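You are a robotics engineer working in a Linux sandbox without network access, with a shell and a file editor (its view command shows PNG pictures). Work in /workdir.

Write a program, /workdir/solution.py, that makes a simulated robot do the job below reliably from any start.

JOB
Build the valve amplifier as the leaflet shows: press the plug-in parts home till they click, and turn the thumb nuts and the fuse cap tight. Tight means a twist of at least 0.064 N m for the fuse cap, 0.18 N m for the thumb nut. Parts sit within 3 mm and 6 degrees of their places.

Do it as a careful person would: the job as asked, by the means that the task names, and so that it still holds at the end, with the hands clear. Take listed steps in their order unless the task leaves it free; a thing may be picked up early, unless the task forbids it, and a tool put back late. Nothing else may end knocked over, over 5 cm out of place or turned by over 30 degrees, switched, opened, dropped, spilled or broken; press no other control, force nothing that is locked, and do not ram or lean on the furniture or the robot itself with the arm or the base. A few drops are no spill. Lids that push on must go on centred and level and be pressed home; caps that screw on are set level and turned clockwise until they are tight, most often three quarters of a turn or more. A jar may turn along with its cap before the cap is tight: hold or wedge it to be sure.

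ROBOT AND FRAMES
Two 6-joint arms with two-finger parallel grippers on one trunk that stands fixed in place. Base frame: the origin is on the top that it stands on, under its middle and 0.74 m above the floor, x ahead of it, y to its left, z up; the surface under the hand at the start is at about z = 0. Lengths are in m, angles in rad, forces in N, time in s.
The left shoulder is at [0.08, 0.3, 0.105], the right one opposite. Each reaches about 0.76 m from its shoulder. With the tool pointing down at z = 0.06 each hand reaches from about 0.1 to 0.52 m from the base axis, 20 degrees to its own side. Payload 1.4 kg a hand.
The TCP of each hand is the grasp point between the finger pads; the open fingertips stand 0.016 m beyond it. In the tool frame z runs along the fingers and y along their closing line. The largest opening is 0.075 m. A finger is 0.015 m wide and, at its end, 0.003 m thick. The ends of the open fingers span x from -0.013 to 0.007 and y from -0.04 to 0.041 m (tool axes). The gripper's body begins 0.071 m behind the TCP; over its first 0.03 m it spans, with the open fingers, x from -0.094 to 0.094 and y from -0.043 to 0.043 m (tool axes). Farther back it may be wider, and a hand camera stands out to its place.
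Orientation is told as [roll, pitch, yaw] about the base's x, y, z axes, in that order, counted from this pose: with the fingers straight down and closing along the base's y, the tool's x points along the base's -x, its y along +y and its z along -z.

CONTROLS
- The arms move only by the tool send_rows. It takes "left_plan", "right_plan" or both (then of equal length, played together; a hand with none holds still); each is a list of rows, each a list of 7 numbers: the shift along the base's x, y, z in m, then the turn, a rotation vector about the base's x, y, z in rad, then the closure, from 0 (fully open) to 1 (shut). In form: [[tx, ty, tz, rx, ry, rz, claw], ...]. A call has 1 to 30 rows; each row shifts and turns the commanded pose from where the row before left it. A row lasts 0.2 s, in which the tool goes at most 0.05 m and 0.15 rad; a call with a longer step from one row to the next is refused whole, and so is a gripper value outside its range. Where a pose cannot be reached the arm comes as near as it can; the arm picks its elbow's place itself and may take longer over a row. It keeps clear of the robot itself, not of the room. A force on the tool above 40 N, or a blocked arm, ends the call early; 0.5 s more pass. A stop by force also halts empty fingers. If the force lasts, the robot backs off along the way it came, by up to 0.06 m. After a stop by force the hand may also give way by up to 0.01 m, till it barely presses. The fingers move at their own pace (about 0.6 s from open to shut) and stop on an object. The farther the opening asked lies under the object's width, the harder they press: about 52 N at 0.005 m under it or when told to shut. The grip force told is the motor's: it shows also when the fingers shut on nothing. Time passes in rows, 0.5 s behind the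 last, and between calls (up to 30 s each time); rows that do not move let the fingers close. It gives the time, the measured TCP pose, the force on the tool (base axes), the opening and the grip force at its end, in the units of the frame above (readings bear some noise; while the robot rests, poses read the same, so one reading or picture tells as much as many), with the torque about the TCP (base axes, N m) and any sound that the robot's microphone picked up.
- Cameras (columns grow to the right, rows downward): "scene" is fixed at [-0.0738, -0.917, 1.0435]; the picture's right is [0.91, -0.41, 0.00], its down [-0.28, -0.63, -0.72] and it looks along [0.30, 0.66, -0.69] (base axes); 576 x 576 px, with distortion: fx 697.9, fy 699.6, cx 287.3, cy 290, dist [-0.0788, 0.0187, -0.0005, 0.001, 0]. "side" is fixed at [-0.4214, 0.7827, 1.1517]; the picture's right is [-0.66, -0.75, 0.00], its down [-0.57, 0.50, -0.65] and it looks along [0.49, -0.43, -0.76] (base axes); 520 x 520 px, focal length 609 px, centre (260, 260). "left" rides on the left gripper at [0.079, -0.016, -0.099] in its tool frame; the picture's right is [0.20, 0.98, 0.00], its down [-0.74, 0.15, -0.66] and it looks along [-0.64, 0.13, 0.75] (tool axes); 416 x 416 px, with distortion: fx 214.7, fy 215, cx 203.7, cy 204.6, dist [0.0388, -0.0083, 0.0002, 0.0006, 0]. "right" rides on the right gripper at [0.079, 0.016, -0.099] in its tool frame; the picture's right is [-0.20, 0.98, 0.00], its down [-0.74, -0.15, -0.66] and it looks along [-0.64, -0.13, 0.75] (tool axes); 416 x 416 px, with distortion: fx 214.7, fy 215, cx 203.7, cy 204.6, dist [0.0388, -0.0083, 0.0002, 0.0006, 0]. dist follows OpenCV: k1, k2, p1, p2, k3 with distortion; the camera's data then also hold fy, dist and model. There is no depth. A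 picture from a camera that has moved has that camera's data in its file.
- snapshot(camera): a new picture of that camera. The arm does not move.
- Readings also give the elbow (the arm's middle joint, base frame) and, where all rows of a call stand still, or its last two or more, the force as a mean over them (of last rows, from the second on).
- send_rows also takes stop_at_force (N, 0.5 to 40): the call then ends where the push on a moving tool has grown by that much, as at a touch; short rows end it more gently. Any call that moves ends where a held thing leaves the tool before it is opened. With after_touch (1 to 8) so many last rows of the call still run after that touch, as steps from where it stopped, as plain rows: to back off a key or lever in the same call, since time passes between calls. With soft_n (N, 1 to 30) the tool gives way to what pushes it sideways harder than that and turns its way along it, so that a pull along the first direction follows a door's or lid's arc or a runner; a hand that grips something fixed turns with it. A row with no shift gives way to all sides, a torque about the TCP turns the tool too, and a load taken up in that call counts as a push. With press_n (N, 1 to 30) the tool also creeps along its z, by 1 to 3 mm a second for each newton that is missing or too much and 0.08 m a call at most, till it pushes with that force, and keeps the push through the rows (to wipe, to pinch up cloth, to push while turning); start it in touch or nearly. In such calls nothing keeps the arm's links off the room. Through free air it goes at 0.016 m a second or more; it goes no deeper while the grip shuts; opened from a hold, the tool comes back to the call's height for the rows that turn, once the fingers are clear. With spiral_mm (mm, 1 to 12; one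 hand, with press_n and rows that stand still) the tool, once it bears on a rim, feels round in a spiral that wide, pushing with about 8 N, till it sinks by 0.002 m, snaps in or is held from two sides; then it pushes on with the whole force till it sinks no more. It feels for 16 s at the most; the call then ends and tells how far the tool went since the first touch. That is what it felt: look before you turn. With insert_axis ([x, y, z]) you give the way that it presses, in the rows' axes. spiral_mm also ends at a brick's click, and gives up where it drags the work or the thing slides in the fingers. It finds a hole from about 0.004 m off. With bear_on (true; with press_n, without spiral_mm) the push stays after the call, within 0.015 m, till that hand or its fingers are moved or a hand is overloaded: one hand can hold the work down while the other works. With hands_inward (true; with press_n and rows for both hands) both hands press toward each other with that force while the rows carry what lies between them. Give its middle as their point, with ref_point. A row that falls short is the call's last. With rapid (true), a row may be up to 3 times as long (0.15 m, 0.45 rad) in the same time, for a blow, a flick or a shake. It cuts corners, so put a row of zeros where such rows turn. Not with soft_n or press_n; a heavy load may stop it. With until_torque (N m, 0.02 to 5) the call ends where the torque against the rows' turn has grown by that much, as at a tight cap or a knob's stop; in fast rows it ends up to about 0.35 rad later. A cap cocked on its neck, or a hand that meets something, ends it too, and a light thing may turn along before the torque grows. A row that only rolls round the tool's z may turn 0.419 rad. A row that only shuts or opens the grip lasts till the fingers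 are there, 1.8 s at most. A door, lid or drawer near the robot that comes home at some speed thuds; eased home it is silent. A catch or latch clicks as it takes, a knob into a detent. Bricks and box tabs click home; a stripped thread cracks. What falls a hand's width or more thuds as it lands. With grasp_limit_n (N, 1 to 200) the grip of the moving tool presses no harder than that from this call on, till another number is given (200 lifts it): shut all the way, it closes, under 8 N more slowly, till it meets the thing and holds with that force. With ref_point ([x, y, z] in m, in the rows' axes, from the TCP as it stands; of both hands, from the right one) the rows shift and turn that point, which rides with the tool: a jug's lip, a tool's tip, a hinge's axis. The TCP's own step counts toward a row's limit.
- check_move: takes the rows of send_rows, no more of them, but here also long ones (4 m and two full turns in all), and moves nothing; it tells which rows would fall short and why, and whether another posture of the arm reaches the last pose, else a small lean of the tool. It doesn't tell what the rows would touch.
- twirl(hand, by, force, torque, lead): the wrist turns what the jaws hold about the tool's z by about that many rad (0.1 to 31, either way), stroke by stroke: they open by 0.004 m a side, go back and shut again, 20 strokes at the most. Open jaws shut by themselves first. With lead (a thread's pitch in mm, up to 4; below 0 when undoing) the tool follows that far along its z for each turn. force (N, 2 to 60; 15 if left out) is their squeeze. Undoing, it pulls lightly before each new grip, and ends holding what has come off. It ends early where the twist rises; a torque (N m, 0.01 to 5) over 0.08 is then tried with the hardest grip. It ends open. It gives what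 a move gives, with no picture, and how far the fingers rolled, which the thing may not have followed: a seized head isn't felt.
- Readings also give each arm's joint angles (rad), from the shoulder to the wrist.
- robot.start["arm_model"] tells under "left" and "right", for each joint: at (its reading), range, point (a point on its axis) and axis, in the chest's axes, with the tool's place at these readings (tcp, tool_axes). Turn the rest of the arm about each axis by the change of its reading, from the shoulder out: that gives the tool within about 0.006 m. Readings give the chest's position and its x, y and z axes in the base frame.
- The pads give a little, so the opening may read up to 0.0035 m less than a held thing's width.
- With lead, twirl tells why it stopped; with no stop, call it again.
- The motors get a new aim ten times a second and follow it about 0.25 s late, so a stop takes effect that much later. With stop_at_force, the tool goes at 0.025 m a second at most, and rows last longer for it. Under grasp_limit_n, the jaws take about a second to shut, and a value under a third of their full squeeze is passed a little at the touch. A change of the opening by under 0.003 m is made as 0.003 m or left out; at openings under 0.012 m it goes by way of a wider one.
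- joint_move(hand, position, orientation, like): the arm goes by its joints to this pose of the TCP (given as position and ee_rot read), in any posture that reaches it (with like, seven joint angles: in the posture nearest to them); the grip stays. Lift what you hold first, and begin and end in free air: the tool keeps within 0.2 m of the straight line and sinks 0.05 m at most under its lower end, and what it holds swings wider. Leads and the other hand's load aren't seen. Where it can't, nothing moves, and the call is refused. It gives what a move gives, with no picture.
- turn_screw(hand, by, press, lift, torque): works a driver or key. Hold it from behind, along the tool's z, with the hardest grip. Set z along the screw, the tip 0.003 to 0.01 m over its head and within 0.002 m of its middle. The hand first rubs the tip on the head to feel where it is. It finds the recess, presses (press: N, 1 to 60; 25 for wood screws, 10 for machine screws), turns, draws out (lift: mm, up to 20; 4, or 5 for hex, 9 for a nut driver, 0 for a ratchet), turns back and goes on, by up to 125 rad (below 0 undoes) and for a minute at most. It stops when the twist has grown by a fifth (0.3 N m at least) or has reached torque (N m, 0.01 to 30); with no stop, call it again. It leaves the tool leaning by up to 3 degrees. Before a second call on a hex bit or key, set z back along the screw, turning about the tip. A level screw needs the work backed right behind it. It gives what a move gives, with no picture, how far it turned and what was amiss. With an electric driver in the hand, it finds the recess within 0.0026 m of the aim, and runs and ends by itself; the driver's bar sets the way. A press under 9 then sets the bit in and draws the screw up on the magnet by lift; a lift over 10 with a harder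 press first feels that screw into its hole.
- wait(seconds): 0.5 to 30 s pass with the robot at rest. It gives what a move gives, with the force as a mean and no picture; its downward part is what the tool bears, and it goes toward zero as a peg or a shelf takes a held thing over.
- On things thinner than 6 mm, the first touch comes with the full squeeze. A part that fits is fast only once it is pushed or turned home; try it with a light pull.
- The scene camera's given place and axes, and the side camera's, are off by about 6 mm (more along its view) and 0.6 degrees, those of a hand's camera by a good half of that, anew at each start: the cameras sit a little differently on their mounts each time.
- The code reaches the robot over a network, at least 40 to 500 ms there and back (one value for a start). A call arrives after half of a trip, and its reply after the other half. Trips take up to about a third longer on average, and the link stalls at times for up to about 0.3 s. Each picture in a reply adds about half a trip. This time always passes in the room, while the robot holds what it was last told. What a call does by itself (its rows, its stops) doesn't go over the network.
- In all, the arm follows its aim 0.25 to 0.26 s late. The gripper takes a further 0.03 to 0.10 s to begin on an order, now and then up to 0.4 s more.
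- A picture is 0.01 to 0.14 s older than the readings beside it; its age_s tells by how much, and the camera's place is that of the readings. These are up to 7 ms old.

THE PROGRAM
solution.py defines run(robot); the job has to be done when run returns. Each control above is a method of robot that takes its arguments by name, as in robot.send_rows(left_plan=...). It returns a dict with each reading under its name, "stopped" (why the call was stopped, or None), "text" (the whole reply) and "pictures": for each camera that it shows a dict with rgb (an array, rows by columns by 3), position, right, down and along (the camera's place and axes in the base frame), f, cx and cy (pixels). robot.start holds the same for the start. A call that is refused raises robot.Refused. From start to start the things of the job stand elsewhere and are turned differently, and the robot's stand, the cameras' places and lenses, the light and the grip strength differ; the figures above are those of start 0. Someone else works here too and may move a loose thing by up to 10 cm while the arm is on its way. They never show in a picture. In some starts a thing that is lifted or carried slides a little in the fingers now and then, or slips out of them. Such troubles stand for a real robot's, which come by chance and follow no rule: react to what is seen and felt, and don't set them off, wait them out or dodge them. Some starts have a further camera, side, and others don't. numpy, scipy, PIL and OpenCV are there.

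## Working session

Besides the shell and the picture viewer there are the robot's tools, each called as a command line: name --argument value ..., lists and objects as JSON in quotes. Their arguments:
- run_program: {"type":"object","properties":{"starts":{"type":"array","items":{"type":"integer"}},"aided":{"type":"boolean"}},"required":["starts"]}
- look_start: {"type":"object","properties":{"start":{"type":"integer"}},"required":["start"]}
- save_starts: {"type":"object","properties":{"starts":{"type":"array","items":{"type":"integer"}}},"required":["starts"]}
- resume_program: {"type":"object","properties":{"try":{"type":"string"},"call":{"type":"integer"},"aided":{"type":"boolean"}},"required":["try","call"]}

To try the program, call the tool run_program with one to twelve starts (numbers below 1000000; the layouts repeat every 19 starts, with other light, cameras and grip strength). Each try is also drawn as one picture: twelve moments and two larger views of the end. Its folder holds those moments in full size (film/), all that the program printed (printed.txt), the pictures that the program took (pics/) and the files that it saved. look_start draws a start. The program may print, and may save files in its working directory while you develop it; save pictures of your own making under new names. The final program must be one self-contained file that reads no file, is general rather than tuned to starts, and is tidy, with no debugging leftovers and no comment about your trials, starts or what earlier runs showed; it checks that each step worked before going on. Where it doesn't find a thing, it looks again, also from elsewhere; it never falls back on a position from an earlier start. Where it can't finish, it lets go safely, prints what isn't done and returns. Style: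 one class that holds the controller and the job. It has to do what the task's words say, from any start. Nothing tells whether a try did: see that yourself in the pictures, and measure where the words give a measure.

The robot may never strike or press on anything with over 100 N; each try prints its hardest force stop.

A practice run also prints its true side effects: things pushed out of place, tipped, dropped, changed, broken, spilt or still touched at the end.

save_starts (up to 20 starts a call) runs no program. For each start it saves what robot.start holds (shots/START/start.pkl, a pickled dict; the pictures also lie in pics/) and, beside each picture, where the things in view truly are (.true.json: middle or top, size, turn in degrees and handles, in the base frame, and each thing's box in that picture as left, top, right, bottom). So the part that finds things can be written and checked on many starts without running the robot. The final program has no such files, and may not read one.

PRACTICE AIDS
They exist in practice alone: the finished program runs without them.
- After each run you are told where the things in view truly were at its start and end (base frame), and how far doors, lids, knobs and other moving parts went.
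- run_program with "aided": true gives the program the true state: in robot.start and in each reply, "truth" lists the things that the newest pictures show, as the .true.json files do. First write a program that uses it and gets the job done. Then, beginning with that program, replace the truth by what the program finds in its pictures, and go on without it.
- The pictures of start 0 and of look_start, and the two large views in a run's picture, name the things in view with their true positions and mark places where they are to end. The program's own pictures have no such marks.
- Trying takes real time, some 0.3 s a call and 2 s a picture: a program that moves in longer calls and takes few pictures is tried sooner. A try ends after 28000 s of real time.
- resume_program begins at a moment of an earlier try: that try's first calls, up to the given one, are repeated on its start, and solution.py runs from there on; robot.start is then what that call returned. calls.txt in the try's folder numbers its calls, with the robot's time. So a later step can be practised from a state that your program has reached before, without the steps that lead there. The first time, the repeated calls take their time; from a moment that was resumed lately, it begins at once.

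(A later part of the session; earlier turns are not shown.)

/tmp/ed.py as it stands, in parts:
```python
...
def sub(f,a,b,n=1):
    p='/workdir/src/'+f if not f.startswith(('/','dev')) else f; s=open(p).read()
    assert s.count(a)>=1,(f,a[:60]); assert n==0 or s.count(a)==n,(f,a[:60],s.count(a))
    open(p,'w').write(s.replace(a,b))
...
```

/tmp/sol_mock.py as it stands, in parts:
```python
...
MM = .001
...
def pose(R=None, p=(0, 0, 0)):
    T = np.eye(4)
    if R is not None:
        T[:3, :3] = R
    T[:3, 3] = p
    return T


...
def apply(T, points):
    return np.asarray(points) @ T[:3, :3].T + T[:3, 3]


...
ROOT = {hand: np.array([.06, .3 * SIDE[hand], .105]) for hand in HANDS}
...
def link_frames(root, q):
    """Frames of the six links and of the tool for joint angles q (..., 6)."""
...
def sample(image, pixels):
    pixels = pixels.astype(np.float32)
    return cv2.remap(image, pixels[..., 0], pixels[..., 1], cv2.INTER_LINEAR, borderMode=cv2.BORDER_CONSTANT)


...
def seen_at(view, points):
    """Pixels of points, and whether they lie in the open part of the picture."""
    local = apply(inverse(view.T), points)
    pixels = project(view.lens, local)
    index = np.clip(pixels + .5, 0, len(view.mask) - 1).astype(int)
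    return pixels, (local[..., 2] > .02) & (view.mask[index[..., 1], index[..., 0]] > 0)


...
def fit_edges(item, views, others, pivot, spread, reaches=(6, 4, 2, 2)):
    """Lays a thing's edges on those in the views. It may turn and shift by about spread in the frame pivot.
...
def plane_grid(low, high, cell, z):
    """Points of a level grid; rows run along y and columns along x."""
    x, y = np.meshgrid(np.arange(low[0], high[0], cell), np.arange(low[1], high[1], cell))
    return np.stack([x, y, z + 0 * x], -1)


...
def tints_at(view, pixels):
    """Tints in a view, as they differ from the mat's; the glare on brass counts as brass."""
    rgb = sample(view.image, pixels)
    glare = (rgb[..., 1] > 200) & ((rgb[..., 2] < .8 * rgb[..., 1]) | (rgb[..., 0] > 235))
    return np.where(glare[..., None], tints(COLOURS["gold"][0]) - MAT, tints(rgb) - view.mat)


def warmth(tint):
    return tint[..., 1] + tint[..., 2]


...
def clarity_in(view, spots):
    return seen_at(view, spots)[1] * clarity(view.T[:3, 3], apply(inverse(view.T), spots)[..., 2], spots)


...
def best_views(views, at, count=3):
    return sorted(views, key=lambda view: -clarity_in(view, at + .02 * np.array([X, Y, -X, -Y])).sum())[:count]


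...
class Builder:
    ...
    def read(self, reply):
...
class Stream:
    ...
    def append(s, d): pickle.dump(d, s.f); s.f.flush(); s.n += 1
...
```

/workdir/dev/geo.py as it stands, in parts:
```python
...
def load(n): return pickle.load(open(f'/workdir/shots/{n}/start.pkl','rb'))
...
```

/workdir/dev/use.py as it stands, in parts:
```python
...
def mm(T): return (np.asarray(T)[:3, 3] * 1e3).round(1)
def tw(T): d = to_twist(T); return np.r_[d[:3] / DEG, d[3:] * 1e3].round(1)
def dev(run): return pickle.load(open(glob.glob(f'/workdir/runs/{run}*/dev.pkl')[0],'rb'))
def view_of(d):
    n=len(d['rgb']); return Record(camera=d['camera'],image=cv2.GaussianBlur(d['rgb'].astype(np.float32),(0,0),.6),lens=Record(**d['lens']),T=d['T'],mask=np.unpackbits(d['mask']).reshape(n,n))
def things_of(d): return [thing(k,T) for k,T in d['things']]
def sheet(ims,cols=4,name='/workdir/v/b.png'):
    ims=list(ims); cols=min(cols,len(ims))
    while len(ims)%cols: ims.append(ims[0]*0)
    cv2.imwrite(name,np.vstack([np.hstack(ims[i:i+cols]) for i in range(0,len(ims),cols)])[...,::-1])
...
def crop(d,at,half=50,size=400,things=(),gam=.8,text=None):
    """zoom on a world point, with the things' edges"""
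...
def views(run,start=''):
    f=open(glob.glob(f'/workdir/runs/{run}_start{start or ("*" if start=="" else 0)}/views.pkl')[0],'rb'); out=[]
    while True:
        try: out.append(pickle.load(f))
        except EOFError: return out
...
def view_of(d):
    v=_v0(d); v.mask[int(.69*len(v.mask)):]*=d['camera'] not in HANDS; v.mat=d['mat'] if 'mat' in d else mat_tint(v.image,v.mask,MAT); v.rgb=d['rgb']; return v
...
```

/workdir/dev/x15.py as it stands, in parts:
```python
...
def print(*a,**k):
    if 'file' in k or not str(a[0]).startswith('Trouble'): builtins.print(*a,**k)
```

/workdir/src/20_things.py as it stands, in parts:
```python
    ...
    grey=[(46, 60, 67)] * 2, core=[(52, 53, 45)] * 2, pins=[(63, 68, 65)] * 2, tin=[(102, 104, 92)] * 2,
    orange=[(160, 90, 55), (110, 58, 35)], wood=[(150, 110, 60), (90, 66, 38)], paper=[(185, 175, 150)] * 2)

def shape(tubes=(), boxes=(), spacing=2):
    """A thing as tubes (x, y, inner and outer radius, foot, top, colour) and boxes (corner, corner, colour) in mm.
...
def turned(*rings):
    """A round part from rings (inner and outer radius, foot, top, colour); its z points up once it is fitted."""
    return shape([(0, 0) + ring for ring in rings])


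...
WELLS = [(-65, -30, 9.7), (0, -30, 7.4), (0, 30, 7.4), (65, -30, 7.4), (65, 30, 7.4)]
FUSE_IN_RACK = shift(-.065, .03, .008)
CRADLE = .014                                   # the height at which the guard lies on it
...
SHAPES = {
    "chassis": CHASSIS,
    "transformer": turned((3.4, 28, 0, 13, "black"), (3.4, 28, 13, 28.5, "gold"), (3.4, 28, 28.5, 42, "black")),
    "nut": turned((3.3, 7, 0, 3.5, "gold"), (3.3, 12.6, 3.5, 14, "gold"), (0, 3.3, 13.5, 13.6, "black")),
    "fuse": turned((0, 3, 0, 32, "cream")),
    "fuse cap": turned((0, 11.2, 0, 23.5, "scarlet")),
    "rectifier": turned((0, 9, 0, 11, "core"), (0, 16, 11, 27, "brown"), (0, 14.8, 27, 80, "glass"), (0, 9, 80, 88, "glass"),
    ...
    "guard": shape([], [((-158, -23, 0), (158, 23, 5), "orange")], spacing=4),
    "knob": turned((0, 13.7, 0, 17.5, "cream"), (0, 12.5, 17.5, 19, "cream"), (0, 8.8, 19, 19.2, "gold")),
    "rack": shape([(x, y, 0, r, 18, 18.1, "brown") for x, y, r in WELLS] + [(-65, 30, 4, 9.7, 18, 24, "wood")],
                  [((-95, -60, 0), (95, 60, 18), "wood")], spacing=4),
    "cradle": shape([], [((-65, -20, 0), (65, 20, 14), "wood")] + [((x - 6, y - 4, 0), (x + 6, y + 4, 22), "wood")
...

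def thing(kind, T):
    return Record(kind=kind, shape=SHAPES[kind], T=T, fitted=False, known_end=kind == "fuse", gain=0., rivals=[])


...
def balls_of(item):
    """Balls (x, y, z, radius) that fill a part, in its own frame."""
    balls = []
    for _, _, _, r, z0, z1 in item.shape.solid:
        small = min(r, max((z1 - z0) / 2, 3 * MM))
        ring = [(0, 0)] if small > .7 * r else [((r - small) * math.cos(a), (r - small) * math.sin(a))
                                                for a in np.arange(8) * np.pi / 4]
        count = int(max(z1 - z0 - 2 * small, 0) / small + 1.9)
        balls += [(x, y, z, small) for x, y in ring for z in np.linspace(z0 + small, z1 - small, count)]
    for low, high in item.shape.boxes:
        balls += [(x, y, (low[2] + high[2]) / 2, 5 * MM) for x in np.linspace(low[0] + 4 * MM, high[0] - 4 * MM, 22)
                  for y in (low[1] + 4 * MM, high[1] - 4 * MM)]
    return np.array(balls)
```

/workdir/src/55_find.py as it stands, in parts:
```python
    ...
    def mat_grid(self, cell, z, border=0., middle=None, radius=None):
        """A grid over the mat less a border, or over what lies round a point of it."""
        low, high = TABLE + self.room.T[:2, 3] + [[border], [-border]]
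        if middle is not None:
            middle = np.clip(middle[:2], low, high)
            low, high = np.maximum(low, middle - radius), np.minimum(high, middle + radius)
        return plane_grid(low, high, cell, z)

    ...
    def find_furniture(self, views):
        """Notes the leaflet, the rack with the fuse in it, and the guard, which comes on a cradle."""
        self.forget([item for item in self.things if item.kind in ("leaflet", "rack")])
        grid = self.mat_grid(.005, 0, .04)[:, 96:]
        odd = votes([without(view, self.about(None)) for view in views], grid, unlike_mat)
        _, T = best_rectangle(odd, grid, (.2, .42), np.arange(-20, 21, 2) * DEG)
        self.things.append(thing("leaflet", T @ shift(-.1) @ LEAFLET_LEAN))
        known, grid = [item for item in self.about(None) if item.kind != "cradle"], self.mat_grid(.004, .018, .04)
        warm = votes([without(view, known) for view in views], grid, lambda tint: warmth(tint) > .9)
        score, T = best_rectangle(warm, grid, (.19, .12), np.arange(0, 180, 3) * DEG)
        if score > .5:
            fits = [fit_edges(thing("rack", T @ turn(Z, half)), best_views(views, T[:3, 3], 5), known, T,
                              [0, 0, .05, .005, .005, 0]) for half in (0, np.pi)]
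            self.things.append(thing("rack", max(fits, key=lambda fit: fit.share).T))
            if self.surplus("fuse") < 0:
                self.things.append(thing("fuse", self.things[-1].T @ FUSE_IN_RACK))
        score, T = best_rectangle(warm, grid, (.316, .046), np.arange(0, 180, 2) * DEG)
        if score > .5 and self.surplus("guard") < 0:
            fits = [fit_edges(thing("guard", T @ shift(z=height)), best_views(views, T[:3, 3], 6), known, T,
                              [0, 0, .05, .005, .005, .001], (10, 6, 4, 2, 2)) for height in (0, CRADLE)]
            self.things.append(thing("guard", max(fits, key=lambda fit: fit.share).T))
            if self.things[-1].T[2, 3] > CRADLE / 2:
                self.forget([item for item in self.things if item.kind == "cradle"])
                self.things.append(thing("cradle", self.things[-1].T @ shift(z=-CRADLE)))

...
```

View /workdir/v/b.png

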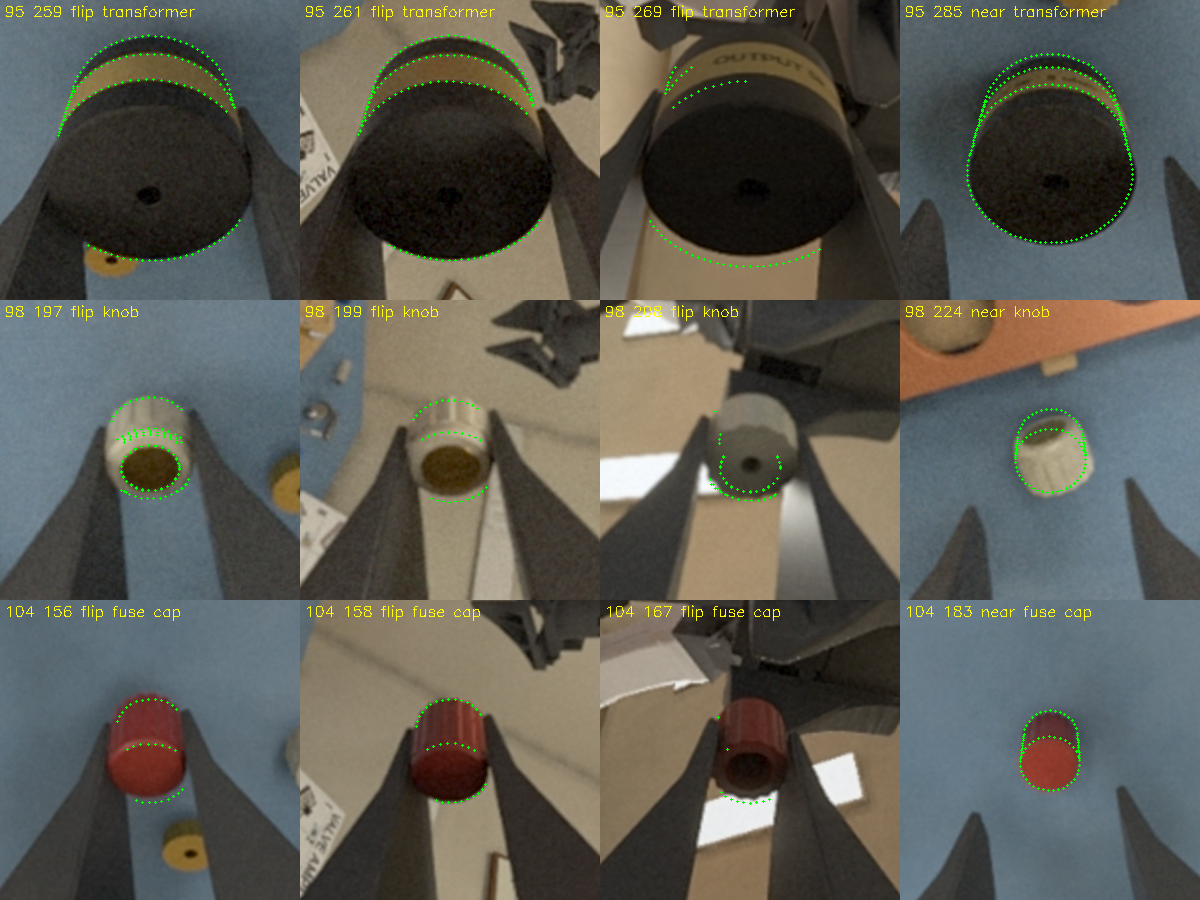

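```bash
cd /workdir; sed -n '208,214p' runs/032_start98/calls.txt | cut -c1-260; grep -E "^(16[6-9]|17[0-3]) " runs/032_start104/calls_log.txt | cut -c1-260;  grep -E "^(27[0-6]) " runs/032_start95/calls_log.txt | cut -c1-260; python3 - <<'E'
exec(open('/workdir/dev/use.py').read())
for run,lo,hi in (('032_start98',208,214),('032_start104',167,173),('032_start95',269,276)):
    for l in dev(run)['lags']:
        if lo<=l['n']<=hi: print(run,l['n'],l['hand'],l['done'],'q',np.round(l['m1'],2).tolist(),'tool',mm(link_frames(pose(None,ROOT[l['hand']]),l['m1'])[6]),'err',(l['err']*1e3).round(),l['F'])
E
```

```text
208 421.8 s snapshot
209 429.2 s send_rows
210 430.3 s send_rows
211 431.2 s send_rows
212 432.2 s send_rows
213 433.5 s send_rows
214 439.1 s send_rows
166 t=325.5 send_rows {'right_plan': 3} None []
167 t=None snapshot {'camera': 'left'} None 
168 t=329.3 send_rows {'left_plan': 20} None []
169 t=330.3 send_rows {'left_plan': 25, 'stop_at_force': 20} None []
170 t=331.2 send_rows {'left_plan': 7} None []
171 t=332.3 send_rows {'left_plan': 1} None ['heard: thud']
172 t=333.5 send_rows {'left_plan': 3} None []
173 t=339.6 send_rows {'left_plan': 26} None []
270 t=551.3 send_rows {'left_plan': 19} None []
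271 t=552.4 send_rows {'left_plan': 15, 'stop_at_force': 20} None []
272 t=553.2 send_rows {'left_plan': 5} None []
273 t=554.3 send_rows {'left_plan': 1} None []
274 t=555.6 send_rows {'left_plan': 3} None ['the left forearm leant on something, up to 7 N']
275 t=561.1 send_rows {'left_plan': 24} None []
276 t=564.0 send_rows {'right_plan': 11} None []
032_start98 209 left True q [-1.18, 0.66, 1.06, 1.02, -0.15, 1.44] tool [ 276.3 -177.3  109.5] err [-215.  177. -205.  382.  147.  347.] [-4.6  9.2 -3.7]
032_start98 210 left True q [-1.18, 0.67, 1.04, 1.05, -0.14, 1.45] tool [ 275.6 -175.4  109. ] err [-216.  164.  -22.  194.  143.  331.] [-5.8 11.5 -2.8]
032_start98 211 left True q [-1.18, 0.67, 1.04, 1.05, -0.14, 1.46] tool [ 275.6 -175.5  109. ] err [-215.  164.  -21.  194.  143.  331.] [-4.8  8.2 -2.6]
032_start98 213 left True q [-1.17, 0.63, 0.97, 1.16, -0.14, 1.47] tool [ 277.7 -162.   144.4] err [ 2. -1. -9. 17. -4.  1.] [-0.1 -0.3 -2.4]
032_start98 214 left True q [0.51, -0.36, 1.55, 1.18, 0.0, -0.06] tool [294.7 429.1 296.3] err [-14.  -2.   2.  -4.  14. -17.] [2.  0.  1.9]
032_start104 168 left True q [-1.33, -0.0, 1.86, 0.75, -0.22, 1.41] tool [157.6 -77.3 141.9] err [  38.  472. -365.  496.  218.  185.] [-0.5  6.2 -3. ]
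032_start104 169 left True q [-1.33, -0.0, 1.86, 0.76, -0.21, 1.41] tool [158.1 -75.7 141.1] err [  40.  508. -257.  344.  209.  182.] [-0.6  5.4 -2.6]
032_start104 170 left True q [-1.33, -0.0, 1.86, 0.76, -0.21, 1.41] tool [158.1 -75.7 141.1] err [  40.  508. -257.  344.  209.  182.] [-0.7  3.8 -2.1]
032_start104 172 left True q [-1.31, -0.08, 1.8, 0.9, -0.23, 1.43] tool [160.  -54.4 174.3] err [ 2. -5.  5.  4.  1.  4.] [-0.9 -0.5 -3.2]
032_start104 173 left True q [0.53, -0.35, 1.55, 1.27, -0.01, 0.05] tool [276.5 428.2 282.3] err [-20.   7. -10.  11.  19. -24.] [-0.1 -1.5 -5.3]
032_start95 270 left True q [-1.2, 0.43, 1.53, 0.98, -0.15, 1.55] tool [232.6 -91.9  67.4] err [ -43.  166. -231.  329.  106.  180.] [-2.7  8.7 -1.1]
032_start95 271 left True q [-1.2, 0.43, 1.53, 0.99, -0.14, 1.56] tool [232.6 -90.3  67.2] err [ -44.  191. -110.  174.  103.  173.] [-2.9  7.7 -1.7]
032_start95 272 left True q [-1.2, 0.43, 1.53, 0.99, -0.14, 1.56] tool [232.6 -90.4  67.2] err [ -44.  191. -111.  174.  103.  174.] [-3.1  8.4 -1.3]
032_start95 274 left True q [-1.19, 0.38, 1.44, 1.09, -0.14, 1.58] tool [240.  -87.4 110.5] err [ -1.  -3.  13.  27. -12. -15.] [-1.  -0.6 -3.3]
032_start95 275 left True q [0.53, -0.36, 1.55, 1.26, -0.04, 0.04] tool [280.3 424.4 285.8] err [-23.   2.  -0.   3.  11. -18.] [ 2.4 -0.6  2.9]
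032_start95 276 right True q [0.44, -0.37, 1.97, 1.33, 0.27, 0.1] tool [ 200.6 -180.1  166.3] err [  4.  -3.  -5. -10.  -7.  -2.] [-2.8 -1.1 -3.9]
```

```bash
cd /workdir; python3 - <<'E'
exec(open('/workdir/dev/use.py').read())
import os
for f in sorted(glob.glob('/workdir/runs/03[01]_*/dev.pkl')):
    run=f.split('/')[-2]
    L=pickle.load(open(f,'rb'))['lags']
    E=np.array([abs(l['err']).max() for l in L if l['done'] and not l['kw'].get('touch')])
    print(run,len(E),np.round(np.percentile(E,[50,99,100]),3).tolist())
    for l in L:
        if l['done'] and abs(l['err']).max()>.07 and not l['kw'].get('touch'): print('    ',l['n'],l['hand'],l['load'],'q',np.round(l['m1'],2).tolist(),'err',(l['err']*1e3).round(),l['kw'])
E
```

```text
030_start63 669 [0.009, 0.044, 0.054]
030_start80 822 [0.009, 0.037, 0.058]
030_start83 680 [0.009, 0.047, 0.105]
     1024 left can q [-0.46, 0.46, 1.68, 0.31, -0.0, -0.04] err [  0. -18.  -8. 105.   3. -11.] {'rest': 2}
030_start84 714 [0.009, 0.042, 0.134]
     552 right None q [1.4, 0.74, 1.19, 0.43, 0.04, -0.09] err [  1. 123. -96.  -1.  25.  16.] {'rest': 1, 'stop_at_force': 25}
     553 right None q [1.4, 0.74, 1.19, 0.43, 0.04, -0.09] err [   2.  134. -107.   -1.   25.   16.] {'rest': 1}
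     554 right None q [1.4, 0.74, 1.19, 0.43, 0.04, -0.09] err [   2.  134. -107.   -2.   24.   16.] {'rest': 1}
     555 right None q [1.4, 0.74, 1.19, 0.43, 0.04, -0.09] err [   2.  134. -107.   -2.   24.   16.] {'rest': 1}
030_start87 784 [0.009, 0.049, 0.112]
     550 right None q [0.54, 0.78, 0.86, 0.96, 0.32, -1.11] err [  0. -53. 112. -70. -10.  -6.] {'rest': 2}
030_start88 801 [0.011, 0.064, 0.089]
     389 left None q [-0.47, 0.75, 0.8, 1.52, 0.26, -1.23] err [  6. -47.  89. -50. -14. -14.] {'rest': 1}
     401 left None q [-0.48, 0.75, 0.81, 1.52, 0.26, -1.25] err [  8. -47.  88. -54. -16.  -0.] {'rest': 1}
     1314 left None q [-0.9, 0.87, 0.9, 1.28, 0.27, 1.83] err [ 13.  43. -80.  44. -13.   7.] {'rest': 2}
     1486 left None q [-0.2, 0.6, 1.05, 1.5, 0.28, -1.5] err [ 13. -37.  71. -53. -25.   7.] {'rest': 1}
030_start89 528 [0.011, 0.042, 0.085]
     349 right None q [0.63, 0.64, 1.0, 1.51, -0.25, 1.41] err [ -0. -54.  79. -69.  12.  -1.] {'pace': 0.5}
     351 right None q [0.63, 0.64, 0.98, 1.52, 0.28, -1.45] err [ -8. -49.  85. -60.   5. -17.] {'rest': 1}
     375 right None q [0.63, 0.63, 1.0, 1.51, 0.28, -1.46] err [ -4. -37.  75. -55.   5.  -9.] {'rest': 1}
030_start90 546 [0.009, 0.039, 0.097]
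     150 right transformer q [-1.39, 0.44, 1.52, 1.17, -0.74, 1.5] err [-43. -51.  90. -97.  14. -46.] {'rest': 0}
     887 right None q [1.04, 0.79, 0.85, 0.94, 0.02, -0.94] err [  4. -37.  77. -48. -12.   7.] {'rest': 2}
030_start91 160 [0.01, 0.054, 0.072]
     153 right None q [-0.22, -0.16, 2.25, 0.37, -0.18, 0.16] err [-2. -4. -1. 72.  4.  1.] {}
030_start92 667 [0.009, 0.057, 0.084]
     166 right transformer q [1.05, 0.75, 0.85, 1.47, -0.43, -1.85] err [ -8. -48.  71. -73. -21.   4.] {'rest': 2}
     408 left None q [-0.64, 0.62, 1.01, 1.47, 0.26, -1.36] err [-12. -35.  72. -51.  11. -17.] {'rest': 1}
     414 left None q [-0.64, 0.63, 1.0, 1.48, 0.26, -1.36] err [-12. -45.  83. -57.   9. -20.] {'rest': 1}
     834 left output valve q [-0.76, 0.83, 0.78, 0.89, -0.18, -1.7] err [ -0.  38. -84.  50.   8.  -2.] {'rest': 1}
030_start93 761 [0.009, 0.042, 0.069]
030_start94 766 [0.008, 0.04, 2.324]
     444 left None q [-0.52, 0.23, 1.61, 1.31, -0.15, 1.89] err [  7.   5.   4. -31.  86.  -2.] {'pace': 0.5}
     447 left None q [-0.43, 0.57, 1.16, 1.54, 0.0, 0.43] err [  142.  -312.   421.  -258.   -58. -2324.] {'rest': 1}
     455 left None q [-0.31, 0.33, 1.49, 1.35, -0.06, -1.89] err [ 29. -72.  97. -71.   3.  -2.] {'rest': 1}
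031_start100 460 [0.011, 0.033, 0.055]
031_start104 623 [0.01, 0.172, 0.232]
     358 left None q [-0.49, 0.55, 1.17, 1.5, 0.22, -1.3] err [-10. -44.  68. -80.  48. -29.] {'rest': 1}
     363 left None q [-0.43, 0.62, 1.06, 1.58, -0.36, 1.38] err [ -62. -118.  181. -165.  115.  -24.] {'pace': 0.5}
     365 left None q [-0.48, 0.63, 1.04, 1.61, 0.19, -1.27] err [ -13. -128.  195. -189.   74.  -67.] {'rest': 1}
     369 left None q [-0.41, 0.6, 1.09, 1.54, -0.35, 1.29] err [ -75. -109.  161. -158.  111.  -21.] {'pace': 0.5}
     371 left None q [-0.49, 0.58, 1.12, 1.4, 0.31, -1.31] err [-11. -80. 116.  25. -47. -27.] {'rest': 1}
     372 left None q [-0.49, 0.5, 1.24, 1.32, 0.31, -1.35] err [ -6.  -1.  -5.  98. -46.  17.] {'rest': 1}
     376 left None q [-0.5, 0.51, 1.21, 1.46, 0.32, -1.37] err [-13.   3. -88.  32. -10.  -6.] {'pace': 0.5}
     377 left None q [-0.5, 0.44, 1.22, 1.5, 0.16, -1.32] err [ 10.  -3.   1. -66. 101. -15.] {'rest': 2}
     496 left None q [-0.45, 0.54, 1.18, 1.48, -0.33, 1.39] err [-44. -41.  63. -62.  76. -27.] {'pace': 0.5}
     498 left None q [-0.48, 0.57, 1.14, 1.53, 0.19, -1.29] err [ -15.  -62.   96. -105.   67.  -45.] {'rest': 1}
     503 left None q [-0.41, 0.58, 1.12, 1.51, -0.38, 1.26] err [ -81.  -91.  135. -126.  139.   13.] {'pace': 0.5}
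     505 left None q [-0.49, 0.65, 1.01, 1.63, 0.2, -1.2] err [ -10. -152.  232. -210.   67. -130.] {'rest': 1}
     509 left None q [-0.41, 0.62, 1.06, 1.58, -0.36, 1.29] err [ -79. -132.  196. -190.  118.  -22.] {'pace': 0.5}
     511 left None q [-0.49, 0.59, 1.11, 1.42, 0.32, -1.3] err [ -7. -92. 131.  -2. -57. -33.] {'rest': 1}
     512 left None q [-0.49, 0.51, 1.23, 1.33, 0.32, -1.35] err [ -7.  -9.   3.  88. -60.  17.] {'rest': 1}
     516 left None q [-0.5, 0.52, 1.2, 1.43, 0.33, -1.38] err [-14.  -4. -78.  64. -13.  -1.] {'pace': 0.5}
     517 left None q [-0.51, 0.44, 1.23, 1.53, 0.14, -1.32] err [ 14.   2.  -2. -93. 119.  -8.] {'rest': 2}
     629 left None q [-0.49, 0.56, 1.15, 1.53, 0.2, -1.3] err [  -7.  -56.   86. -104.   60.  -32.] {'rest': 1}
     643 left None q [-0.5, 0.57, 1.13, 1.55, 0.22, -1.31] err [  -2.  -68.  106. -120.   43.  -25.] {'rest': 1}
     648 left None q [-0.41, 0.59, 1.1, 1.53, -0.36, 1.25] err [ -79.  -99.  149. -141.  118.   21.] {'pace': 0.5}
     650 left None q [-0.49, 0.58, 1.12, 1.4, 0.31, -1.3] err [-13. -75. 112.  26. -46. -30.] {'rest': 1}
     651 left None q [-0.49, 0.51, 1.23, 1.34, 0.31, -1.35] err [ -6.  -4.   2.  87. -47.  16.] {'rest': 1}
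     655 left None q [-0.5, 0.51, 1.2, 1.41, 0.33, -1.38] err [-13.  -1. -86.  87. -14.  -2.] {'pace': 0.5}
     656 left None q [-0.51, 0.45, 1.24, 1.53, 0.17, -1.34] err [ 11.  -6. -26. -91.  83.   5.] {'rest': 2}
     771 left None q [-0.49, 0.56, 1.15, 1.51, 0.19, -1.31] err [-11. -56.  85. -85.  73. -28.] {'rest': 1}
     776 left None q [-0.4, 0.57, 1.14, 1.52, -0.4, 1.42] err [ -89.  -71.  105. -109.  150.  -59.] {'pace': 0.5}
     778 left None q [-0.47, 0.63, 1.05, 1.61, 0.17, -1.27] err [ -25. -124.  188. -182.   91.  -67.] {'rest': 1}
     782 left None q [-0.42, 0.61, 1.07, 1.58, -0.36, 1.39] err [ -75. -115.  174. -166.  110.  -31.] {'pace': 0.5}
     784 left None q [-0.49, 0.58, 1.13, 1.39, 0.32, -1.31] err [ -9. -73. 106.  30. -54. -23.] {'rest': 1}
     785 left None q [-0.49, 0.5, 1.24, 1.33, 0.31, -1.35] err [ -4.  -1.  -4.  93. -47.  17.] {'rest': 1}
     789 left None q [-0.5, 0.51, 1.22, 1.45, 0.33, -1.36] err [-15.   2. -97.  39. -14. -14.] {'pace': 0.5}
     790 left None q [-0.51, 0.44, 1.22, 1.51, 0.15, -1.32] err [ 12.  -2.   2. -73. 107. -15.] {'rest': 2}
     931 left None q [-0.51, 0.45, 1.31, 1.37, -0.22, 1.44] err [ 20.  56. -82.  72. -40.  11.] {'pace': 0.5}
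     952 left None q [-0.52, 0.46, 1.3, 1.37, -0.21, 1.44] err [ 24.  54. -80.  70. -50.  16.] {'pace': 0.5}
     1074 left None q [-0.52, 0.46, 1.3, 1.37, -0.21, 1.44] err [ 24.  52. -76.  69. -45.  15.] {'pace': 0.5}
     1088 left None q [-0.52, 0.46, 1.3, 1.38, -0.2, 1.44] err [ 25.  50. -72.  63. -55.  17.] {'pace': 0.5}
     1109 left None q [-0.53, 0.46, 1.31, 1.37, -0.19, 1.42] err [ 39.  54. -80.  76. -66.  34.] {'pace': 0.5}
     1111 left None q [-0.51, 0.45, 1.32, 1.35, 0.29, -1.34] err [ 14.  56. -81.  69. -32.  11.] {'rest': 1}
     1219 left None q [-0.49, 0.56, 1.14, 1.52, 0.23, -1.3] err [ -7. -63.  96. -96.  34. -29.] {'rest': 1}
     1224 left None q [-0.44, 0.6, 1.09, 1.55, -0.34, 1.39] err [ -52.  -98.  151. -140.   86.  -25.] {'pace': 0.5}
     1231 left None q [-0.5, 0.5, 1.24, 1.46, 0.35, -1.36] err [ -20.   20. -137.  121.  -11.   -8.] {'pace': 0.5}
     1232 left None q [-0.51, 0.45, 1.21, 1.49, 0.15, -1.31] err [ 11.  -9.  15. -65. 113. -20.] {'rest': 2}
     1380 left None q [-0.44, 0.6, 1.08, 1.56, -0.33, 1.39] err [ -53. -102.  157. -147.   78.  -31.] {'pace': 0.5}
     1383 left None q [-0.5, 0.51, 1.23, 1.32, 0.3, -1.35] err [ -6.  -3.   3. 100. -38.  19.] {'rest': 1}
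     1387 left None q [-0.51, 0.5, 1.22, 1.38, 0.22, -1.37] err [  -6.    8. -107.   96.   63.  -12.] {'pace': 0.5}
     1388 left None q [-0.51, 0.49, 1.23, 1.33, 0.22, -1.38] err [ 10. -51.  -8.  99.  45.  45.] {'rest': 2}
     1390 left None q [-0.51, 0.48, 1.25, 1.32, 0.22, -1.38] err [  7.  30. -53. 144.  46.  42.] {'rest': 1, 'stop_at_force': 25}
     1391 left None q [-0.51, 0.47, 1.26, 1.31, 0.22, -1.38] err [  8.  38. -53. 143.  46.  45.] {'rest': 1}
     1392 left None q [-0.51, 0.46, 1.27, 1.3, 0.22, -1.37] err [  8.  43. -63. 151.  44.  42.] {'rest': 1}
     1393 left None q [-0.51, 0.45, 1.28, 1.28, 0.22, -1.38] err [  7.  53. -79. 165.  44.  43.] {'rest': 1}
     1395 left None q [-0.51, 0.45, 1.28, 1.29, 0.22, -1.38] err [ -18.   -9. -102.  113.    3.  -17.] {'pace': 0.5}
     1396 left None q [0.59, -0.42, 1.6, 1.31, 0.21, 0.18] err [ -73.   74.  -43.  -39. -206. -154.] {'rest': 0}
031_start105 429 [0.01, 0.041, 0.059]
031_start110 540 [0.01, 0.034, 0.046]
031_start95 508 [0.012, 0.051, 0.094]
     121 left None q [-0.68, 0.77, 1.1, 1.1, -0.91, -1.8] err [-2.  6.  3. 39. 76.  4.] {'pace': 0.5}
     192 left None q [-1.35, 1.0, 0.64, 1.51, 0.24, 1.83] err [ -2.  39. -94.  48.   6.  -9.] {'pace': 0.5}
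031_start96 250 [0.01, 0.063, 0.073]
     118 left None q [-0.91, 0.73, 1.24, 1.17, -0.82, -1.55] err [ 2.  3.  9.  2. 72. -1.] {'pace': 0.5}
     197 left None q [-0.75, 0.94, 0.79, 1.33, -0.32, -1.81] err [  3.  36. -73.  50.   1.  -1.] {'rest': 2}
031_start97 377 [0.011, 0.043, 0.079]
     115 right transformer q [0.65, 0.6, 1.69, 1.05, -1.02, -1.41] err [  5.  13. -16.  38. -72.  26.] {'rest': 0}
     122 right None q [0.72, 0.64, 1.58, 1.28, -1.17, -1.24] err [  7.  -9.  15. -29.  79. -24.] {'pace': 0.5}
031_start98 528 [0.01, 0.055, 0.088]
     482 right None q [0.7, 0.69, 0.66, 1.44, -0.14, -0.95] err [  1. -29.  72. -45.  -8.   1.] {'rest': 2}
     889 left None q [0.42, -0.61, 2.73, 0.32, -0.18, 0.14] err [  8. -11.  -5. -88. -17.   1.] {'pace': 0.5}
```

```bash
cd /workdir; cat > dev/n8.py <<'E'
exec(open('/workdir/dev/use.py').read())
for s in (96,97,100,104):
    A=views('032',s); T=things_of(A[-1]); rack=[t for t in T if t.kind=='rack'][0]; others=[t for t in T if t.kind in('chassis','stand')]
    V=best_views([view_of(d) for d in A if d['tag']=='survey'],rack.T[:3,3],8); out=[]
    for h in (12,13,14,15,16,18):
        sh=shape([(x, y, 0, r, h, h+.1, "brown") for x, y, r in WELLS],[((-95, -60, 0), (95, 60, h), "wood")], spacing=3)
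        f=fit_edges(Record(shape=sh,T=rack.T),V,others,rack.T,[0,0,.05,.005,.005,0]); out.append('%d:%.2f'%(h,f.share))
    print(s,out)
    out=[]
    for L,W in ((93,60),(94,60),(95,60),(96,60),(97,60),(95,58),(95,59),(95,61),(95,62)):
        h=14; sh=shape([(x, y, 0, r, h, h+.1, "brown") for x, y, r in WELLS],[((-L, -W, 0), (L, W, h), "wood")], spacing=3)
        f=fit_edges(Record(shape=sh,T=rack.T),V,others,rack.T,[0,0,.05,.005,.005,0]); out.append('%d,%d:%.2f'%(L,W,f.share))
    print('  ',out)
ims=[]
A=views('031',100)
for n in (366,372,418):
    d=[d for d in A if d['n']==n][0]; T=things_of(d); rack=[t for t in T if t.kind=='rack'][0]
    ims.append(crop(d,apply(rack.T,[-.065,0,.014]),half=90,size=500,things=[rack]))
sheet(ims,3)
E
python3 dev/n8.py
```

```text
96 ['12:0.58', '13:0.64', '14:0.61', '15:0.53', '16:0.45', '18:0.37']
   ['93,60:0.54', '94,60:0.59', '95,60:0.61', '96,60:0.65', '97,60:0.64', '95,58:0.44', '95,59:0.50', '95,61:0.58', '95,62:0.56']
97 ['12:0.61', '13:0.69', '14:0.78', '15:0.80', '16:0.73', '18:0.56']
   ['93,60:0.64', '94,60:0.68', '95,60:0.78', '96,60:0.82', '97,60:0.74', '95,58:0.53', '95,59:0.64', '95,61:0.80', '95,62:0.70']
100 ['12:0.50', '13:0.56', '14:0.63', '15:0.67', '16:0.69', '18:0.58']
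   ['93,60:0.53', '94,60:0.57', '95,60:0.63', '96,60:0.65', '97,60:0.60', '95,58:0.53', '95,59:0.55', '95,61:0.62', '95,62:0.53']
104 ['12:0.62', '13:0.65', '14:0.61', '15:0.57', '16:0.51', '18:0.40']
   ['93,60:0.53', '94,60:0.56', '95,60:0.61', '96,60:0.64', '97,60:0.63', '95,58:0.42', '95,59:0.51', '95,61:0.64', '95,62:0.57']
```

View /workdir/v/b.png

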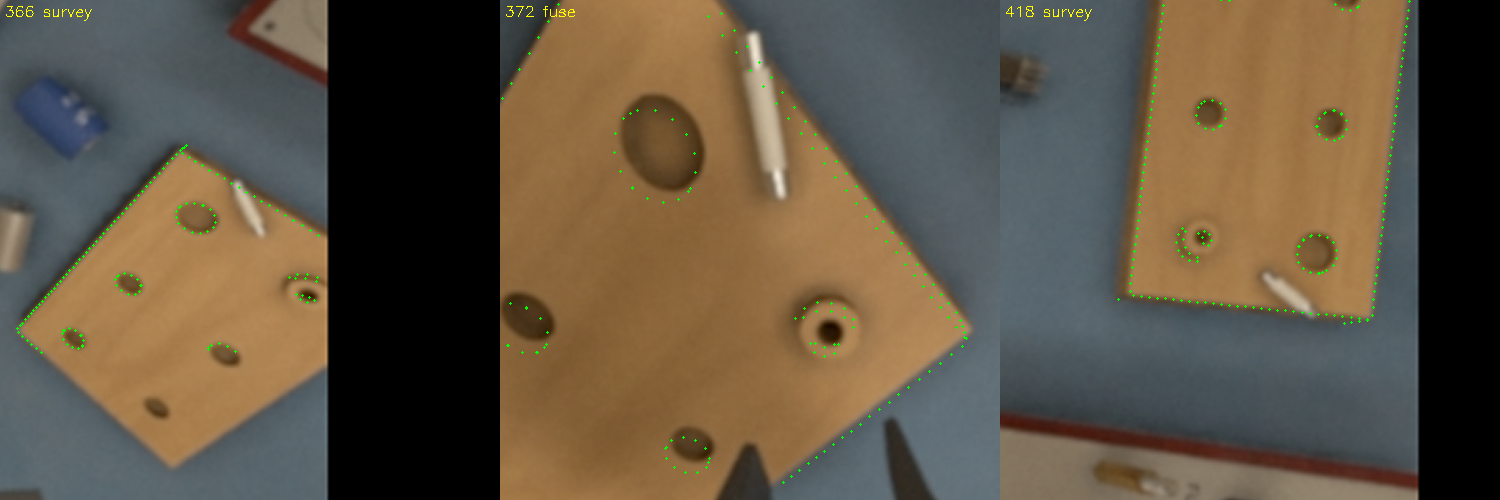

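```bash
cd /workdir; cat > dev/n8.py <<'E'
exec(open('/workdir/dev/use.py').read())
for s in (95,98,100,105):
    A=views('031',s); T=things_of(A[-1]); rack=[t for t in T if t.kind=='rack'][0]; others=[t for t in T if t.kind in('chassis','stand')]
    i0=max(i for i,d in enumerate(A) if any(a['load']=='fuse' for a in d['arms'].values()))
    at=apply(rack.T,[-.065,.03,.02]); V=[view_of(d) for d in A[i0+1:] if d['tag']=='fuse' and np.linalg.norm(d['T'][:3,3]-at)<.2][:6]
    h=14; base=shape([(x, y, 0, r, h, h+.1, "brown") for x, y, r in WELLS],[((-95.5, -60.5, 0), (95.5, 60.5, h), "wood")], spacing=3)
    for v in V:
        f=fit_edges(Record(shape=base,T=rack.T),[v],others,rack.T,[0,0,.05,.005,.005,.002],(10,6,3,2))
        # the dark hole of the boss: height at which its ray meets the boss' axis
        zs=np.arange(14,30,.5)*MM; P=np.array([apply(f.T,[-.065,.03,z]) for z in zs]); px=seen_at(v,P)[0]
        L=cv2.GaussianBlur(v.image,(0,0),2).sum(-1); val=sample(L,px[None])[0]
        print(s,'share %.2f'%f.share,tw(f.motion),'darkest z %.1f'%(zs[val.argmin()]*1e3),int(val.min()))
E
python3 dev/n8.py
```

```text
95 share 0.09 [-0.   0.   7.1  0.6  8.  -2.9] darkest z 21.5 251
95 share 0.04 [-0.  -0.   1.1 -1.8 -4.2  0.3] darkest z 29.5 244
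95 share 0.04 [-0.   0.   2.8 -9.5 -4.3  3.1] darkest z 29.5 138
95 share 0.08 [ 0.   0.   3.8 -7.3  7.9 -1.9] darkest z 23.5 273
95 share 0.27 [-0.  -0.  -1.7 -4.5  2.  -4.3] darkest z 14.0 192
95 share 0.84 [ -0.   -0.   -2.8 -12.5  15.5   1.5] darkest z 20.5 142
98 share 0.87 [ 0.  -0.  -2.1 -3.6  2.3  0.5] darkest z 19.0 88
98 share 1.00 [ 0.   0.  -2.1 -2.6  2.   2. ] darkest z 21.0 66
98 share 0.86 [ 0.  -0.  -2.1 -3.1  4.3  0.6] darkest z 20.5 102
98 share 0.72 [ 0.  -0.  -2.3 -3.8  4.3  0.9] darkest z 19.5 100
98 share 0.87 [ 0.  -0.  -2.1 -3.5  2.3  0.6] darkest z 19.0 68
98 share 0.85 [ 0.  -0.  -2.  -2.1  3.4  0.9] darkest z 20.5 78
100 share 0.91 [-0.  -0.  -1.3  8.2  0.3  0.2] darkest z 19.5 77
100 share 0.99 [-0.  -0.  -1.4  7.2  0.5  0.4] darkest z 21.0 91
100 share 0.75 [ 0.  -0.  -1.3  7.4  0.2 -0.2] darkest z 19.5 137
100 share 0.85 [ 0.  -0.  -1.4  7.5  0.2 -0.4] darkest z 19.5 98
100 share 0.87 [ 0.  -0.  -1.4  7.4  0.7  0.4] darkest z 20.0 131
100 share 0.84 [ 0.  -0.  -1.2  9.   0.4 -0. ] darkest z 20.5 149
```

```bash
cd /workdir; cp -r src /tmp/src_031; python3 - <<'E'
exec(open('/workdir/dev/ed.py').read())
f='src/20_things.py'
sub(f,'''FUSE_IN_RACK = shift''','''RACK = 14
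FUSE_IN_RACK = shift''')
sub(f,'''    "rack": shape([(x, y, 0, r, 18, 18.1, "brown") for x, y, r in WELLS] + [(-65, 30, 4, 9.7, 18, 24, "wood")],
                  [((-95, -60, 0), (95, 60, 18), "wood")], spacing=4),''','''    "rack": shape([(x, y, 0, r, RACK, RACK + .1, "brown") for x, y, r in WELLS] + [(-65, 30, 4, 9.7, RACK, 20, "wood")],
                  [((-95.5, -60.5, 0), (95.5, 60.5, RACK), "wood")], spacing=4),''')
sub(f,'''turned((0, 11.2, 0, 23.5, "scarlet")),''','''turned((7, 11.2, 0, 18, "scarlet"), (0, 7, 17.9, 18, "bore"), (0, 11.2, 18, 23.5, "scarlet")),''')
sub(f,'''"knob": turned((0, 13.7, 0, 17.5, "cream"), (0, 12.5''','''"knob": turned((3, 13.7, 0, 17.5, "cream"), (0, 3, .1, .2, "brown"), (0, 12.5''')
sub(f,'''paper=[(185, 175, 150)] * 2)''','''paper=[(185, 175, 150)] * 2,
    bore=[(35, 10, 9)] * 2)''')
sub(f,'''    for _, _, _, r, z0, z1 in item.shape.solid:
        small''','''    for _, _, _, r, z0, z1 in item.shape.solid[np.diff(item.shape.solid[:, 4:])[:, 0] > 1.2 * MM]:
        small''')
sub(f,'''def thing(kind, T):
    return Record(kind=kind, shape=SHAPES[kind], T=T, fitted=False, known_end=kind == "fuse", gain=0., rivals=[])''','''def thing(kind, T, floor=0.):
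    """A thing at a pose; floor is the height of what it lies on."""
    return Record(kind=kind, shape=SHAPES[kind], T=T, floor=floor, fitted=False, known_end=kind == "fuse", stood_up=False,
                  gain=0., rivals=[])''')
sub('src/55_find.py','self.mat_grid(.004, .018, .04)','self.mat_grid(.004, .016, .04)')
E
cat > dev/n9.py <<'E'
exec(open('/workdir/dev/use.py').read())
for s,at in ((95,(398.8,384.6,16)),(98,(301.9,362,17)),(100,(387.3,-43.7,17)),(105,(297.9,454.4,3))):
    V=[d for d in views('031',s) if d['tag'] in('fuse','survey')]
    i0=max(i for i,d in enumerate(V) if any(a['load']=='fuse' for a in d['arms'].values()))
    at=np.array(at)*MM
    W=sorted(V[i0+1:],key=lambda d:-clarity_in(view_of(d),at[None])[0])[:60:10]
    for d in W:
        v=view_of(d); g=plane_grid(at[:2]-.02,at[:2]+.02,.001,at[2]); t=tints_at(v,seen_at(v,g)[0]).reshape(-1,3)
        k=np.argsort(-(t[:,0]-.7*warmth(t)*(s!=105)))[:60]; m=np.median(t[k],0); bg=np.median(t,0)
        print(s,d['n'],d['camera'],'fuse %.2f %.2f %.2f'%tuple(m),'w %.2f'%warmth(m),' bg %.2f %.2f %.2f'%tuple(bg),'w %.2f'%warmth(bg))
E
python3 dev/n9.py
```

```text
95 415 left fuse 0.49 0.28 0.29 w 0.57  bg 0.16 0.48 0.60 w 1.08
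95 581 left fuse 0.60 0.27 0.27 w 0.54  bg 0.26 0.47 0.59 w 1.06
95 371 left fuse 0.36 0.30 0.30 w 0.60  bg 0.12 0.48 0.61 w 1.08
95 740 left fuse 0.52 0.28 0.28 w 0.56  bg 0.19 0.47 0.59 w 1.06
95 369 left fuse 0.52 0.29 0.29 w 0.58  bg 0.29 0.47 0.59 w 1.06
95 924 left fuse -0.06 0.01 0.00 w 0.01  bg 0.11 0.48 0.57 w 1.05
98 424 left fuse 0.62 0.26 0.27 w 0.53  bg -0.02 0.30 0.31 w 0.61
98 668 left fuse 0.62 0.27 0.28 w 0.56  bg -0.01 0.39 0.41 w 0.80
98 684 left fuse 0.65 0.27 0.26 w 0.53  bg 0.12 0.28 0.26 w 0.54
98 617 left fuse 0.60 0.28 0.27 w 0.55  bg 0.07 0.29 0.27 w 0.55
98 421 right fuse 0.32 0.32 0.32 w 0.64  bg -0.04 0.39 0.42 w 0.81
98 1038 right fuse -0.22 -0.00 0.00 w 0.00  bg -0.32 0.45 0.55 w 1.00
100 372 right fuse 0.67 0.23 0.24 w 0.47  bg -0.03 0.43 0.51 w 0.94
100 547 right fuse 0.70 0.25 0.25 w 0.50  bg 0.15 0.44 0.53 w 0.97
100 414 right fuse 0.61 0.26 0.24 w 0.51  bg 0.13 0.45 0.54 w 0.99
100 840 left fuse 0.31 0.26 0.26 w 0.52  bg -0.21 0.31 0.30 w 0.60
100 800 left fuse 0.57 0.24 0.23 w 0.47  bg 0.19 0.39 0.44 w 0.84
100 660 left fuse 0.52 0.25 0.24 w 0.49  bg 0.04 0.41 0.44 w 0.84
105 463 left fuse 0.63 0.24 0.22 w 0.46  bg -0.02 0.02 0.00 w 0.02
105 331 left fuse 0.46 0.23 0.20 w 0.42  bg -0.10 0.02 0.01 w 0.03
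105 521 left fuse 0.63 0.23 0.20 w 0.43  bg 0.03 0.01 -0.00 w 0.01
105 584 left fuse 0.66 0.21 0.19 w 0.41  bg 0.16 0.00 -0.01 w -0.01
105 481 left fuse 0.67 0.22 0.19 w 0.41  bg 0.08 0.02 -0.00 w 0.01
105 362 right fuse 0.22 0.19 0.17 w 0.36  bg -0.23 0.02 0.02 w 0.04Traceback (most recent call last):
  File "<stdin>", line 3, in <module>
  File "<string>", line 3, in sub
FileNotFoundError: [Errno 2] No such file or directory: '/workdir/src/src/20_things.py'
```

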